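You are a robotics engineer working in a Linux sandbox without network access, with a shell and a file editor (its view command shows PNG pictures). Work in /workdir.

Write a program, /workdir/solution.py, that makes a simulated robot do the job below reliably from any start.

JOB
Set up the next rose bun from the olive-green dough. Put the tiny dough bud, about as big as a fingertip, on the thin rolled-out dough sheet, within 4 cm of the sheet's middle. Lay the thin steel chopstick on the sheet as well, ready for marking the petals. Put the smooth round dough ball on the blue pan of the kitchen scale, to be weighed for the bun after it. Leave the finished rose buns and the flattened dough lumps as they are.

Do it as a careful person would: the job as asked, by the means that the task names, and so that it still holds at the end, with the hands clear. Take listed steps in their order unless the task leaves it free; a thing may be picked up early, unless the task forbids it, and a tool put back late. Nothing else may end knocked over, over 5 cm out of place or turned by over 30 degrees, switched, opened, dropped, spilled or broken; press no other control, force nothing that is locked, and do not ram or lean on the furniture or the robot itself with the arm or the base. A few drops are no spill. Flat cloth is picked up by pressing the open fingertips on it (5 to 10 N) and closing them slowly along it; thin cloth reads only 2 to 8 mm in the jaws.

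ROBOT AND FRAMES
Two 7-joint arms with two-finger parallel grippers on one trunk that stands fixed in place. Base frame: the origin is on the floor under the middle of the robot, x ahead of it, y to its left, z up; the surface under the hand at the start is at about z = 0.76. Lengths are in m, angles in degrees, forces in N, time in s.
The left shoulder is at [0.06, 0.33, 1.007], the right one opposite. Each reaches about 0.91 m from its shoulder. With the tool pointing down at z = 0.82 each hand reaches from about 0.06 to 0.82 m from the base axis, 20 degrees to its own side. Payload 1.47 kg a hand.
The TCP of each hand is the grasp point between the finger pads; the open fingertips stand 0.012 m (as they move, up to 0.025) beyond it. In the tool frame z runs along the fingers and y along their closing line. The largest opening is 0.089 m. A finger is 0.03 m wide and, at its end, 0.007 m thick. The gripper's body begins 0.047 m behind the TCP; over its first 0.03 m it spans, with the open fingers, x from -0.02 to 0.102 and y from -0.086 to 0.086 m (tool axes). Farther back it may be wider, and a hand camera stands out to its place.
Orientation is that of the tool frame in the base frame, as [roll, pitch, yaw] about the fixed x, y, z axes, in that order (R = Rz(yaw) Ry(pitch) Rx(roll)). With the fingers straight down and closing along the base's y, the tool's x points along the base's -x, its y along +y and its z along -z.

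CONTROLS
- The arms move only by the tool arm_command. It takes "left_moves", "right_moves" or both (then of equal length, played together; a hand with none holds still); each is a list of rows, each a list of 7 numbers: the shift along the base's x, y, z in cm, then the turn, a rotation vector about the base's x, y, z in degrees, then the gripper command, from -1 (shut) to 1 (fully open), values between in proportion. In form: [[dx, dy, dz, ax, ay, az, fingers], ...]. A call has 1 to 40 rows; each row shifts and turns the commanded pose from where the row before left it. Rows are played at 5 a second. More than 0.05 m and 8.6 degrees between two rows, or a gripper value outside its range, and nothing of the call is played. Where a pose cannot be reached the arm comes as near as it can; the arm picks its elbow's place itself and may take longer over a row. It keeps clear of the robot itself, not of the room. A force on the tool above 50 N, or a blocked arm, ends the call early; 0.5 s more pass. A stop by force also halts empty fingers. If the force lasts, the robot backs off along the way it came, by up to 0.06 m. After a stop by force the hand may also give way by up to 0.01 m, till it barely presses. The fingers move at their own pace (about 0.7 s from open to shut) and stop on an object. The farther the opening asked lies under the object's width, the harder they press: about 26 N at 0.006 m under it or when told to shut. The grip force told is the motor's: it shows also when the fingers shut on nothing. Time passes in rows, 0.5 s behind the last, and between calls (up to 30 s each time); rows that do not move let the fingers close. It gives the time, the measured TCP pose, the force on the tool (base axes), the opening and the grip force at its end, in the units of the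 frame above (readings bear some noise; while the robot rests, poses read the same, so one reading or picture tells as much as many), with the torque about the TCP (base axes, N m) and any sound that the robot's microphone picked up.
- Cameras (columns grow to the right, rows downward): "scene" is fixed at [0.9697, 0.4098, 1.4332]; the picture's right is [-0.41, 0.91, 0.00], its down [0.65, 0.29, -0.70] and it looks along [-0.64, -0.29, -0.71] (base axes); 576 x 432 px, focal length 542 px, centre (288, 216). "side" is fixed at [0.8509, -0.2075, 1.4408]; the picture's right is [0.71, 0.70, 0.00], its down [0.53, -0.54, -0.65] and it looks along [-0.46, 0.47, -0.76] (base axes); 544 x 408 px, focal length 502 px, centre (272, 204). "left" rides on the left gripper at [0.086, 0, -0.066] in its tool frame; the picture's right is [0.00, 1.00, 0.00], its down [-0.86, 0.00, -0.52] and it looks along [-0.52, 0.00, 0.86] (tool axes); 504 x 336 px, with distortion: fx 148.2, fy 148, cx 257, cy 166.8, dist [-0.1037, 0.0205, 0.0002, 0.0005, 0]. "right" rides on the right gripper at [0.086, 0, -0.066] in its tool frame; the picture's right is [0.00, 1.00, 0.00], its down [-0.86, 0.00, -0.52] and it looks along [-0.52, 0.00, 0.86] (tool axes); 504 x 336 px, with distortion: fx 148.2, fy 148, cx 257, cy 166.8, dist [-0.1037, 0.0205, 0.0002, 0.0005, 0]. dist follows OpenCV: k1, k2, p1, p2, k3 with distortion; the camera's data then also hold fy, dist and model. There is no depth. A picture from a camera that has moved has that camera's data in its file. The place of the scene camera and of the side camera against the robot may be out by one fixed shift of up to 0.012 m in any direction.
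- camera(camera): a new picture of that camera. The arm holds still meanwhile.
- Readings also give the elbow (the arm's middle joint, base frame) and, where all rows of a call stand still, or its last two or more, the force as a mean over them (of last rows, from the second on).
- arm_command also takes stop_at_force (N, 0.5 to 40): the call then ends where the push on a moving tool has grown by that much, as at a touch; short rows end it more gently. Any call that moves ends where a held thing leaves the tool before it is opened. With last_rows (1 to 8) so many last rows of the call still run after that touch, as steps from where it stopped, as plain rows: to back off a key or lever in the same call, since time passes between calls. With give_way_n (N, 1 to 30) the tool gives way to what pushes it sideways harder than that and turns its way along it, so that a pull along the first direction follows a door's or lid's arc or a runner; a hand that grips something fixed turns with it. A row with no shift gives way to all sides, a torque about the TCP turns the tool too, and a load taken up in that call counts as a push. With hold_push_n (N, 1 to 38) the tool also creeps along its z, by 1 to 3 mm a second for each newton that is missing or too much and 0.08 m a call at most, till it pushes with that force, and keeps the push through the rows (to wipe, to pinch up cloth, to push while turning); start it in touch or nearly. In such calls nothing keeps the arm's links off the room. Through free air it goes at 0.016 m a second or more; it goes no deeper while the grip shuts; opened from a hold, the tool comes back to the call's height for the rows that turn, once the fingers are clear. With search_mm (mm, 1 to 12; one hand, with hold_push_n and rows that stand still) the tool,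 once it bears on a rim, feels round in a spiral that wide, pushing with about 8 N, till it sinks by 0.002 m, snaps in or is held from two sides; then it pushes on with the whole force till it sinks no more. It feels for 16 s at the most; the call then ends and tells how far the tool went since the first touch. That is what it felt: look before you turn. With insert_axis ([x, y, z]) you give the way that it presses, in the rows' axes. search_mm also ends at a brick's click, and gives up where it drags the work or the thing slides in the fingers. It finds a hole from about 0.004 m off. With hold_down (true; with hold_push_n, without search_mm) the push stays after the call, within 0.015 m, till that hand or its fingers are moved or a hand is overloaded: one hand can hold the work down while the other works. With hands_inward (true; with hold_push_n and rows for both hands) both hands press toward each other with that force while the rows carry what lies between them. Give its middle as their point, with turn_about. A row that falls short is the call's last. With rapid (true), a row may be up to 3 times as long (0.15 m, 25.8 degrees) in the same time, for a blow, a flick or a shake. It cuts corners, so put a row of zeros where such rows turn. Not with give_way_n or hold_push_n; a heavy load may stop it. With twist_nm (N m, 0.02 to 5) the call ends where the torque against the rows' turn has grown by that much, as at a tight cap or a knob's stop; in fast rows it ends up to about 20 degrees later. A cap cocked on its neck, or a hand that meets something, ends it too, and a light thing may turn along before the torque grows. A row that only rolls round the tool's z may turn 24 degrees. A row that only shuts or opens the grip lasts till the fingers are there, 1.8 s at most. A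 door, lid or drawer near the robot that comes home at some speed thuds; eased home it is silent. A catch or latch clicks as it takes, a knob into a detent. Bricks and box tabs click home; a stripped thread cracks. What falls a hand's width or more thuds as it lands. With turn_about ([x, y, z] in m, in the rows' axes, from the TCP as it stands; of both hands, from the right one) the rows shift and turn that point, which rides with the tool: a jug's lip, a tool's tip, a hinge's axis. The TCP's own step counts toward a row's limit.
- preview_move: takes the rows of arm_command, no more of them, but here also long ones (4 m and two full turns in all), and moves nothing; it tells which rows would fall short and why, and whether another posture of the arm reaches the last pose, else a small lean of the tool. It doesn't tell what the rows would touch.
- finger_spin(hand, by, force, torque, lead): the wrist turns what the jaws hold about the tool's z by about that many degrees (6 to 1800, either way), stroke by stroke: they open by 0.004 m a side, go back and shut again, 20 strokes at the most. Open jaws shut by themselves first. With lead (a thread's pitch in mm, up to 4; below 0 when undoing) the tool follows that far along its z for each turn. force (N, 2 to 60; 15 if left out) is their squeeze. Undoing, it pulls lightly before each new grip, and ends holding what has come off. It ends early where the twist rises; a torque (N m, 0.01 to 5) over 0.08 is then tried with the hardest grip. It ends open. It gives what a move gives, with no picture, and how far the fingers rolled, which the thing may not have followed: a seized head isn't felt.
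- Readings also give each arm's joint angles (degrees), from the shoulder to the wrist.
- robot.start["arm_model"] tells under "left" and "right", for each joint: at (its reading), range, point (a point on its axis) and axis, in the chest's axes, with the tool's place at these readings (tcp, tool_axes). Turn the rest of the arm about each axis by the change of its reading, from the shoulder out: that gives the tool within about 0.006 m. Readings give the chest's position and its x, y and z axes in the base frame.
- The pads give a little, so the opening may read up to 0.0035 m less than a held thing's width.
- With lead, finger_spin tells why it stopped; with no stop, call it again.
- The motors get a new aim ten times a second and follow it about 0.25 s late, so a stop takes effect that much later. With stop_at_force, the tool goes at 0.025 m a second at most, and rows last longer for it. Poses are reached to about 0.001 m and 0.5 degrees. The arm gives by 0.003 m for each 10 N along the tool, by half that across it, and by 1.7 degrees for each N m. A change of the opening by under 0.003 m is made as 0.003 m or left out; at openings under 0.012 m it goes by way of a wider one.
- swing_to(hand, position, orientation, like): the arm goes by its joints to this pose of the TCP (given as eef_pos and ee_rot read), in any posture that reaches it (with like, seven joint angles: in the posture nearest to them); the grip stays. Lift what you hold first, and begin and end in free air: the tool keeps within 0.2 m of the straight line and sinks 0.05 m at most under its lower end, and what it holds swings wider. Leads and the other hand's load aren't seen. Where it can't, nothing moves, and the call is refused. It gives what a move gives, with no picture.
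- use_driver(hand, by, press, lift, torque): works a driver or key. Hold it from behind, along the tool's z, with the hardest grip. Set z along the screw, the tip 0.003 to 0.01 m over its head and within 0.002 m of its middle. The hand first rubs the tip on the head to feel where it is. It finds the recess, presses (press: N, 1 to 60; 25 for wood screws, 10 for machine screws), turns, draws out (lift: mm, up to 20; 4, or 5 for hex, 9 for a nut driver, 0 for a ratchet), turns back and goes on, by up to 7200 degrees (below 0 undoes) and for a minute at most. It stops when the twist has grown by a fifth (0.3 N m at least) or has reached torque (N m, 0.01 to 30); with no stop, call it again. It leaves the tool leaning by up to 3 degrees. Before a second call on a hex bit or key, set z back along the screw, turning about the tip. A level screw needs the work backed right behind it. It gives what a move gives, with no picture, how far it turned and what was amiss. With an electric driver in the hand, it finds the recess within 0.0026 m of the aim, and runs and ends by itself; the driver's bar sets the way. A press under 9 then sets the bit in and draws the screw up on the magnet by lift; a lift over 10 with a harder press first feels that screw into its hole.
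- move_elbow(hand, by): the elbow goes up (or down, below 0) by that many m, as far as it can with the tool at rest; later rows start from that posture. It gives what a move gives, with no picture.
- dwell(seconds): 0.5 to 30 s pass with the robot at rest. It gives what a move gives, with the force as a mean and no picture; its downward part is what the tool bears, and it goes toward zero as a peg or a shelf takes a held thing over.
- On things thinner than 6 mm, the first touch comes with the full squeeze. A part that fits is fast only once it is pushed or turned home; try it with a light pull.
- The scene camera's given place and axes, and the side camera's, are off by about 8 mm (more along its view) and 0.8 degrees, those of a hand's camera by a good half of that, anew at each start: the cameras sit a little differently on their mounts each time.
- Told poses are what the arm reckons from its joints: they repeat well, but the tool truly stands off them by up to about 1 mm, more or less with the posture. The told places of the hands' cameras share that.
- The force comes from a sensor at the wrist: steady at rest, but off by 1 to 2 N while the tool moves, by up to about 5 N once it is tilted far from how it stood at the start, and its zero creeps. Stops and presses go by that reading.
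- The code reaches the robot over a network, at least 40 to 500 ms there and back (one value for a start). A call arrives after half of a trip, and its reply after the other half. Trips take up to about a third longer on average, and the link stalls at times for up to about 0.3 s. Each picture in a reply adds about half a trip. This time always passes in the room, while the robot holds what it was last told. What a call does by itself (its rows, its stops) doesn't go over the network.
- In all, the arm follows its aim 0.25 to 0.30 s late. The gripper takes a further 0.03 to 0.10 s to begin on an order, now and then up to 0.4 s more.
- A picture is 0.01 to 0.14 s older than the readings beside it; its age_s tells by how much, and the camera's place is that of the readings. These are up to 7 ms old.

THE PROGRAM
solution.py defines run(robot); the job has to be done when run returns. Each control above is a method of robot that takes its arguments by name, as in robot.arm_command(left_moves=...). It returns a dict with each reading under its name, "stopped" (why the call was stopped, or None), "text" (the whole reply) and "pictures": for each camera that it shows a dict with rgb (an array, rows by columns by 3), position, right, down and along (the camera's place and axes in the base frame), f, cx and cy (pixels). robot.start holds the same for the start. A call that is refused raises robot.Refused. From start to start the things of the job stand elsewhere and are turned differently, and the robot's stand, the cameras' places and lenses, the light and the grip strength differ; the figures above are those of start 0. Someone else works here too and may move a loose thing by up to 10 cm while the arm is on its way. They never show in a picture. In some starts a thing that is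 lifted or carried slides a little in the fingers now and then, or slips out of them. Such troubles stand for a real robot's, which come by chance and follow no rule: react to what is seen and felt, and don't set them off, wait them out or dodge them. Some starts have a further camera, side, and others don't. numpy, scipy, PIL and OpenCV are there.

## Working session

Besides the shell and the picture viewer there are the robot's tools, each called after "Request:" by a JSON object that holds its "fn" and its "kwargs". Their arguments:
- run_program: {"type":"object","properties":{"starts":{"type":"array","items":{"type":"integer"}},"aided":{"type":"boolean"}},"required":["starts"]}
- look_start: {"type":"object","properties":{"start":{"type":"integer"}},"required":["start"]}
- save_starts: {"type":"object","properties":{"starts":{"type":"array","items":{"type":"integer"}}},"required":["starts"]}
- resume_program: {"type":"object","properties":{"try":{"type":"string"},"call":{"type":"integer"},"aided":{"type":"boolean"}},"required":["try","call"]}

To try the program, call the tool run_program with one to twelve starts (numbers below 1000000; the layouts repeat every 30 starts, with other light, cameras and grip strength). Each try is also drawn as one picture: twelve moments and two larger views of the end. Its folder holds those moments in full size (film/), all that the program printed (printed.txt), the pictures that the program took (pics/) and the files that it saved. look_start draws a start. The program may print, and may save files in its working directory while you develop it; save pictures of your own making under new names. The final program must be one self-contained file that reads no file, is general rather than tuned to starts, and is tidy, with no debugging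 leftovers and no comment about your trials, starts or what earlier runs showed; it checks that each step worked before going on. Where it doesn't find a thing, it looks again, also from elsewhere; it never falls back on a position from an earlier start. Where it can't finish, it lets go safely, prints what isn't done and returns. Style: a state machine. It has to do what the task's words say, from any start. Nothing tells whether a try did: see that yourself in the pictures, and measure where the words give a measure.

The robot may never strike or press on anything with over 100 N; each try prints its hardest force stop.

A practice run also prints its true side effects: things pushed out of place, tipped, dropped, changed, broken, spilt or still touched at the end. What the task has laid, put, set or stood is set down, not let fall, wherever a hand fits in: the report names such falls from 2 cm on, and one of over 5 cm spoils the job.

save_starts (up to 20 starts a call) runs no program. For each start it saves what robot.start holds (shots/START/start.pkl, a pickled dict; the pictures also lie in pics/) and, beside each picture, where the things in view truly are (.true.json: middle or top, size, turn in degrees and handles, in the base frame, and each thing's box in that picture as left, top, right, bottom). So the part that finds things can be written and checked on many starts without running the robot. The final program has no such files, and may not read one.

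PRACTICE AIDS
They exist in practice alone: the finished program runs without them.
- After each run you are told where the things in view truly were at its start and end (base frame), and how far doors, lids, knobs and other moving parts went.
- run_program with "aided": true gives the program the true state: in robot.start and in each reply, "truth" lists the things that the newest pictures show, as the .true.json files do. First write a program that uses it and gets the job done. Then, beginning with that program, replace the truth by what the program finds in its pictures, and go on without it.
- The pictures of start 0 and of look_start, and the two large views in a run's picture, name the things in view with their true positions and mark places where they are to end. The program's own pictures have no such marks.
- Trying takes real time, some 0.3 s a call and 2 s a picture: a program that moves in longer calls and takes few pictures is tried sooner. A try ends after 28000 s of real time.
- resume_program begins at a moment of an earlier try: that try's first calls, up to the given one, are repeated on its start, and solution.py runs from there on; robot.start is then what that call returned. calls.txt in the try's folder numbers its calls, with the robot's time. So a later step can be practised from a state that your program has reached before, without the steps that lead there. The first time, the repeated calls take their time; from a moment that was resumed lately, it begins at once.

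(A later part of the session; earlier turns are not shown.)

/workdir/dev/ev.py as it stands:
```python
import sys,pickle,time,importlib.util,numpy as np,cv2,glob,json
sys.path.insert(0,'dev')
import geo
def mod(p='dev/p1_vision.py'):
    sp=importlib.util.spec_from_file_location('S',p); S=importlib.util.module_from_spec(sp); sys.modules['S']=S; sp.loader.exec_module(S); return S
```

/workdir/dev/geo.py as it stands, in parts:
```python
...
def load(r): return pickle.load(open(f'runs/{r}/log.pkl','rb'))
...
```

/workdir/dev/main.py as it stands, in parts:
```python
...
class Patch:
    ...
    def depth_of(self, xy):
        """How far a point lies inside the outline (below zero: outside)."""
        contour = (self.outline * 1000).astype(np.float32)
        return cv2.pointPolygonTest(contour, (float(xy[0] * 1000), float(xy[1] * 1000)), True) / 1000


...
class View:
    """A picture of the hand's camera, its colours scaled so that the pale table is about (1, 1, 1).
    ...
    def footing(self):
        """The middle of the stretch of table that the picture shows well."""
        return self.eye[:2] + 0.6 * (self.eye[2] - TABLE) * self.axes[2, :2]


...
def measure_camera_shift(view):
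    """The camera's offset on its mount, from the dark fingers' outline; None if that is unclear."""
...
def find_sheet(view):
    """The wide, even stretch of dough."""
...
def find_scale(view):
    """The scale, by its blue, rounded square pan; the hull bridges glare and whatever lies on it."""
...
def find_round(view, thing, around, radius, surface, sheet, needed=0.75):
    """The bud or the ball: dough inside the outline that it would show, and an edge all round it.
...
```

```bash
cd /workdir && cat dev/fp2.py; cat dev/show.py; cat dev/ortho.py; cat runs/014_start125/pics/041_left.json; ls runs/014_start125/pics/*_left.png | wc -l
```

```text
import sys; sys.path.insert(0,'dev')
from ev import *
S=mod('dev/main.py'); ims=[]
for a in sys.argv[1:]:
    r,tag=a.split(':'); l=[l for l in geo.load(r) if l['tag'].startswith(tag+'_') and l['cam']=='left'][0]
    v=S.View(l['pic'],l['shift'],l['state']['left_opening']); p=np.array(l['truth']['dough sheet']['centre'][:2])
    G=S.Grid(p,0.09,0.0005); col,seen=v.sample(G.points(),S.TABLE+0.012); im=np.clip(col*180*(0.6+0.4*seen[...,None]),0,255).astype(np.uint8)
    cv2.putText(im,r+':'+l['tag'],(3,12),0,0.4,(255,0,0),1); ims.append(im)
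while len(ims)%4: ims.append(ims[0]*0)
cv2.imwrite('dev/show.png',np.vstack([np.hstack(ims[i:i+4]) for i in range(0,len(ims),4)])[...,::-1])
import pickle,sys,cv2,numpy as np
L=pickle.load(open(sys.argv[1]+'/log.pkl','rb'))
tags=sys.argv[3:] 
L=[l for l in L if l['cam'] in('left','right') and (not tags or l['tag'] in tags)]
n=int(sys.argv[2]); W=np.zeros((336*((len(L)+n-1)//n),504*n,3),np.uint8)
for i,l in enumerate(L):
    im=l['pic']['rgb'].copy(); cv2.putText(im,l['tag'],(5,15),0,0.5,(255,0,0),1)
    W[336*(i//n):336*(i//n+1),504*(i%n):504*(i%n+1)]=im
cv2.imwrite('dev/show.png',W[...,::-1])
import sys; sys.path.insert(0,'dev')
from ev import *
# usage: half step run:tag:x:y:z ...
S=mod('dev/main.py'); ims=[]; half,step=map(float,sys.argv[1:3])
for a in sys.argv[3:]:
    r,tag,x,y,z=a.split(':'); l=[l for l in geo.load(r) if l['tag']==tag][0]
    v=S.View(l['pic'],l['shift'],l['state']['left_opening']); p=np.array([float(x),float(y)])
    G=S.Grid(p,half,step); col,seen=v.sample(G.points(),float(z)); im=np.clip(col*180*(0.6+0.4*seen[...,None]),0,255).astype(np.uint8)
    c=G.size//2; cv2.drawMarker(im,(c,c),(255,0,0),0,8); cv2.putText(im,r+':'+tag,(3,12),0,0.4,(255,0,0),1); ims.append(im)
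n=max(1,1400//ims[0].shape[1]); n=min(n,len(ims))
while len(ims)%n: ims.append(ims[0]*0)
cv2.imwrite('dev/show.png',np.vstack([np.hstack(ims[i:i+n]) for i in range(0,len(ims),n)])[...,::-1])
{"position": [0.5427, 0.1437, 0.9858], "right": [-0.0006, -1.0, 0.0004], "down": [-0.8549, 0.0008, 0.5188], "along": [-0.5188, 0.0, -0.8549], "f": 148.2, "cx": 257.0, "cy": 166.8, "fy": 148.0, "dist": [-0.1037, 0.0205, 0.0002, 0.0005, 0], "model": "radial", "age_s": 0.037}46
```

```bash
cd /workdir && cat > dev/replay.py <<'E'
"""Load the pictures of an unlogged run as Views."""
import sys, glob, json, os, cv2, numpy as np, importlib.util
def mod(p='dev/main.py'):
    spec=importlib.util.spec_from_file_location('sol',p); m=importlib.util.module_from_spec(spec); sys.modules['sol']=m; spec.loader.exec_module(m); return m
def pics(run):
    out=[]
    for f in sorted(glob.glob(f'runs/{run}/pics/*_left.png'))[1:]:
        d=json.load(open(f[:-4]+'.json')); d['rgb']=cv2.imread(f)[...,::-1].copy(); d['tag']=os.path.basename(f)[:3]; out.append(d)
    return out
def shift_of(S,P):
    for p in P:
        if abs(p['position'][2]-(S.CLOSE_VIEW+0.091))<0.004:
            s=S.measure_camera_shift(S.View(p,np.zeros(3),0.0887))
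            if s is not None: return s
    return np.zeros(3)
E
python - <<'E'
import sys; sys.path.insert(0,'dev')
from replay import *
S=mod(); P=pics('014_start125'); sh=shift_of(S,P); print(sh)
for p in P:
    v=S.View(p,sh,0.028)
    a=S.find_sheet(v); b=S.find_scale(v)
    print(p['tag'],np.round(p['position'],3),None if a is None else a.xy.round(3),None if b is None else b.pan.xy.round(3))
E
```

```text
[-0.00123817  0.00301036 -0.00335145]
005 [0.537 0.2   1.066] [0.478 0.231] [0.493 0.016]
007 [0.646 0.23  0.941] None None
010 [0.544 0.144 0.986] [0.478 0.231] [0.494 0.016]
014 [0.431 0.131 0.941] None None
017 [0.476 0.129 0.906] None None
029 [0.476 0.129 0.867] None None
032 [0.565 0.232 0.867] None None
041 [0.543 0.144 0.986] [0.478 0.231] [0.493 0.016]
045 [0.507 0.222 0.941] [0.478 0.231] None
047 [0.543 0.144 0.987] [0.478 0.231] [0.494 0.016]
050 [0.673 0.084 0.986] None None
052 [0.673 0.223 0.986] None [0.491 0.015]
055 [0.503 0.024 0.985] [0.481 0.232] [0.496 0.016]
057 [0.502 0.264 0.986] [0.478 0.23 ] None
060 [ 0.612 -0.057  0.986] [0.48  0.233] None
062 [0.613 0.364 0.986] None None
065 [0.743 0.154 0.986] None None
068 [0.648 0.01  0.941] None None
072 [0.619 0.101 0.906] None None
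081 [0.62  0.1   0.866] None None
085 [0.481 0.329 0.895] None None
094 [0.543 0.143 0.985] [0.478 0.231] [0.494 0.016]
097 [0.505 0.215 0.941] [0.478 0.231] None
100 [0.542 0.143 0.986] [0.478 0.231] [0.493 0.016]
102 [0.673 0.083 0.985] None None
104 [0.674 0.224 0.986] None [0.491 0.015]
107 [0.503 0.024 0.986] [0.48  0.231] [0.496 0.016]
109 [0.502 0.263 0.986] [0.477 0.231] None
111 [ 0.614 -0.056  0.986] [0.48  0.233] None
114 [0.612 0.365 0.987] None None
116 [0.742 0.153 0.985] None None
119 [0.63  0.147 0.941] None None
123 [0.676 0.15  0.906] None None
133 [0.675 0.15  0.868] None None
137 [0.58  0.016 0.897] None None
143 [0.543 0.144 0.986] [0.478 0.231] [0.494 0.016]
147 [0.506 0.215 0.94 ] [0.478 0.231] None
149 [0.543 0.144 0.986] [0.478 0.232] [0.493 0.016]
151 [0.672 0.084 0.986] None None
153 [0.672 0.224 0.986] None [0.491 0.015]
156 [0.504 0.023 0.986] [0.48  0.231] [0.496 0.016]
158 [0.503 0.263 0.985] [0.477 0.231] None
160 [ 0.613 -0.057  0.987] [0.48  0.233] None
162 [0.614 0.365 0.986] None None
165 [0.742 0.153 0.985] None None
```

```bash
cd /workdir && python - <<'E'
import sys; sys.path.insert(0,'dev')
from replay import *
S=mod()
for run in sorted(os.path.basename(x) for x in glob.glob('runs/014_*')):
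    P=pics(run); sh=shift_of(S,P)
    v=S.View(P[2],sh,0.0887); sheet=S.find_sheet(v)
    if sheet is None: sheet=S.find_sheet(S.View(P[0],sh,0.0887))
    out=[]
    for p in P[3:]:
        if p['position'][2]<0.93: continue
        v=S.View(p,sh,0.028)
        s=S.find_round(v,S.BUD,v.footing(),0.24,S.TABLE,sheet)
        if s is not None: out.append(f"{p['tag']}:{'S' if sheet.depth_of(s.xy)>0 else tuple(s.xy.round(2).tolist())}{s.score:.2f}")
    print(run,' '.join(out))
E
```

```text
014_start116 014:(0.44, 0.08)0.87 041:S0.76 045:S0.76 047:S0.71 076:S0.75 106:S0.75
014_start117 014:(0.39, 0.08)0.85 041:S0.71 071:S0.70 075:S0.62 101:S0.71
014_start118 014:(0.39, 0.08)0.86 041:S0.72 071:S0.72 101:S0.71
014_start119 014:(0.34, 0.08)0.86 040:S0.76 043:S0.72 074:S0.74 078:S0.61 104:S0.75
014_start120 014:(0.39, 0.13)0.86 041:S0.70 071:S0.75 101:S0.73
014_start121 014:(0.34, 0.08)0.85 041:S0.63 044:S0.60 047:S0.64 075:S0.62 105:S0.61
014_start122 014:(0.34, 0.08)0.86 042:S0.60 072:S0.59 076:S0.58 102:S0.59
014_start123 014:(0.34, 0.08)0.86 041:S0.79 044:S0.78 076:S0.78 079:S0.81 105:S0.78
014_start124 014:(0.39, 0.08)0.86 042:S0.76 072:S0.73 102:S0.76
014_start125 014:(0.39, 0.13)0.85 041:S0.51 045:S0.52 047:S0.54 050:S0.59 052:S0.64 055:S0.69 057:S0.50 062:S0.56 094:S0.50 097:S0.53 100:S0.52 102:S0.48 104:S0.67 107:S0.64 109:S0.51 114:S0.52 143:S0.54 147:S0.51 149:S0.55 151:S0.48 153:S0.67 156:S0.63 158:S0.50 162:S0.57
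014_start126 014:(0.34, 0.08)0.86 042:S0.84 072:S0.85 102:S0.84
014_start127 014:(0.39, 0.08)0.86 041:S0.70 069:S0.79 098:S0.80
```

```bash
cd /workdir && python - <<'E'
import cv2, numpy as np
ims=[cv2.imread(f'runs/014_start125/pics/{t}_left.png') for t in ('041','045','094','097')]
cv2.imwrite('dev/show.png',np.vstack([np.hstack(ims[:2]),np.hstack(ims[2:])]))
E
```

```text
(no output)
```

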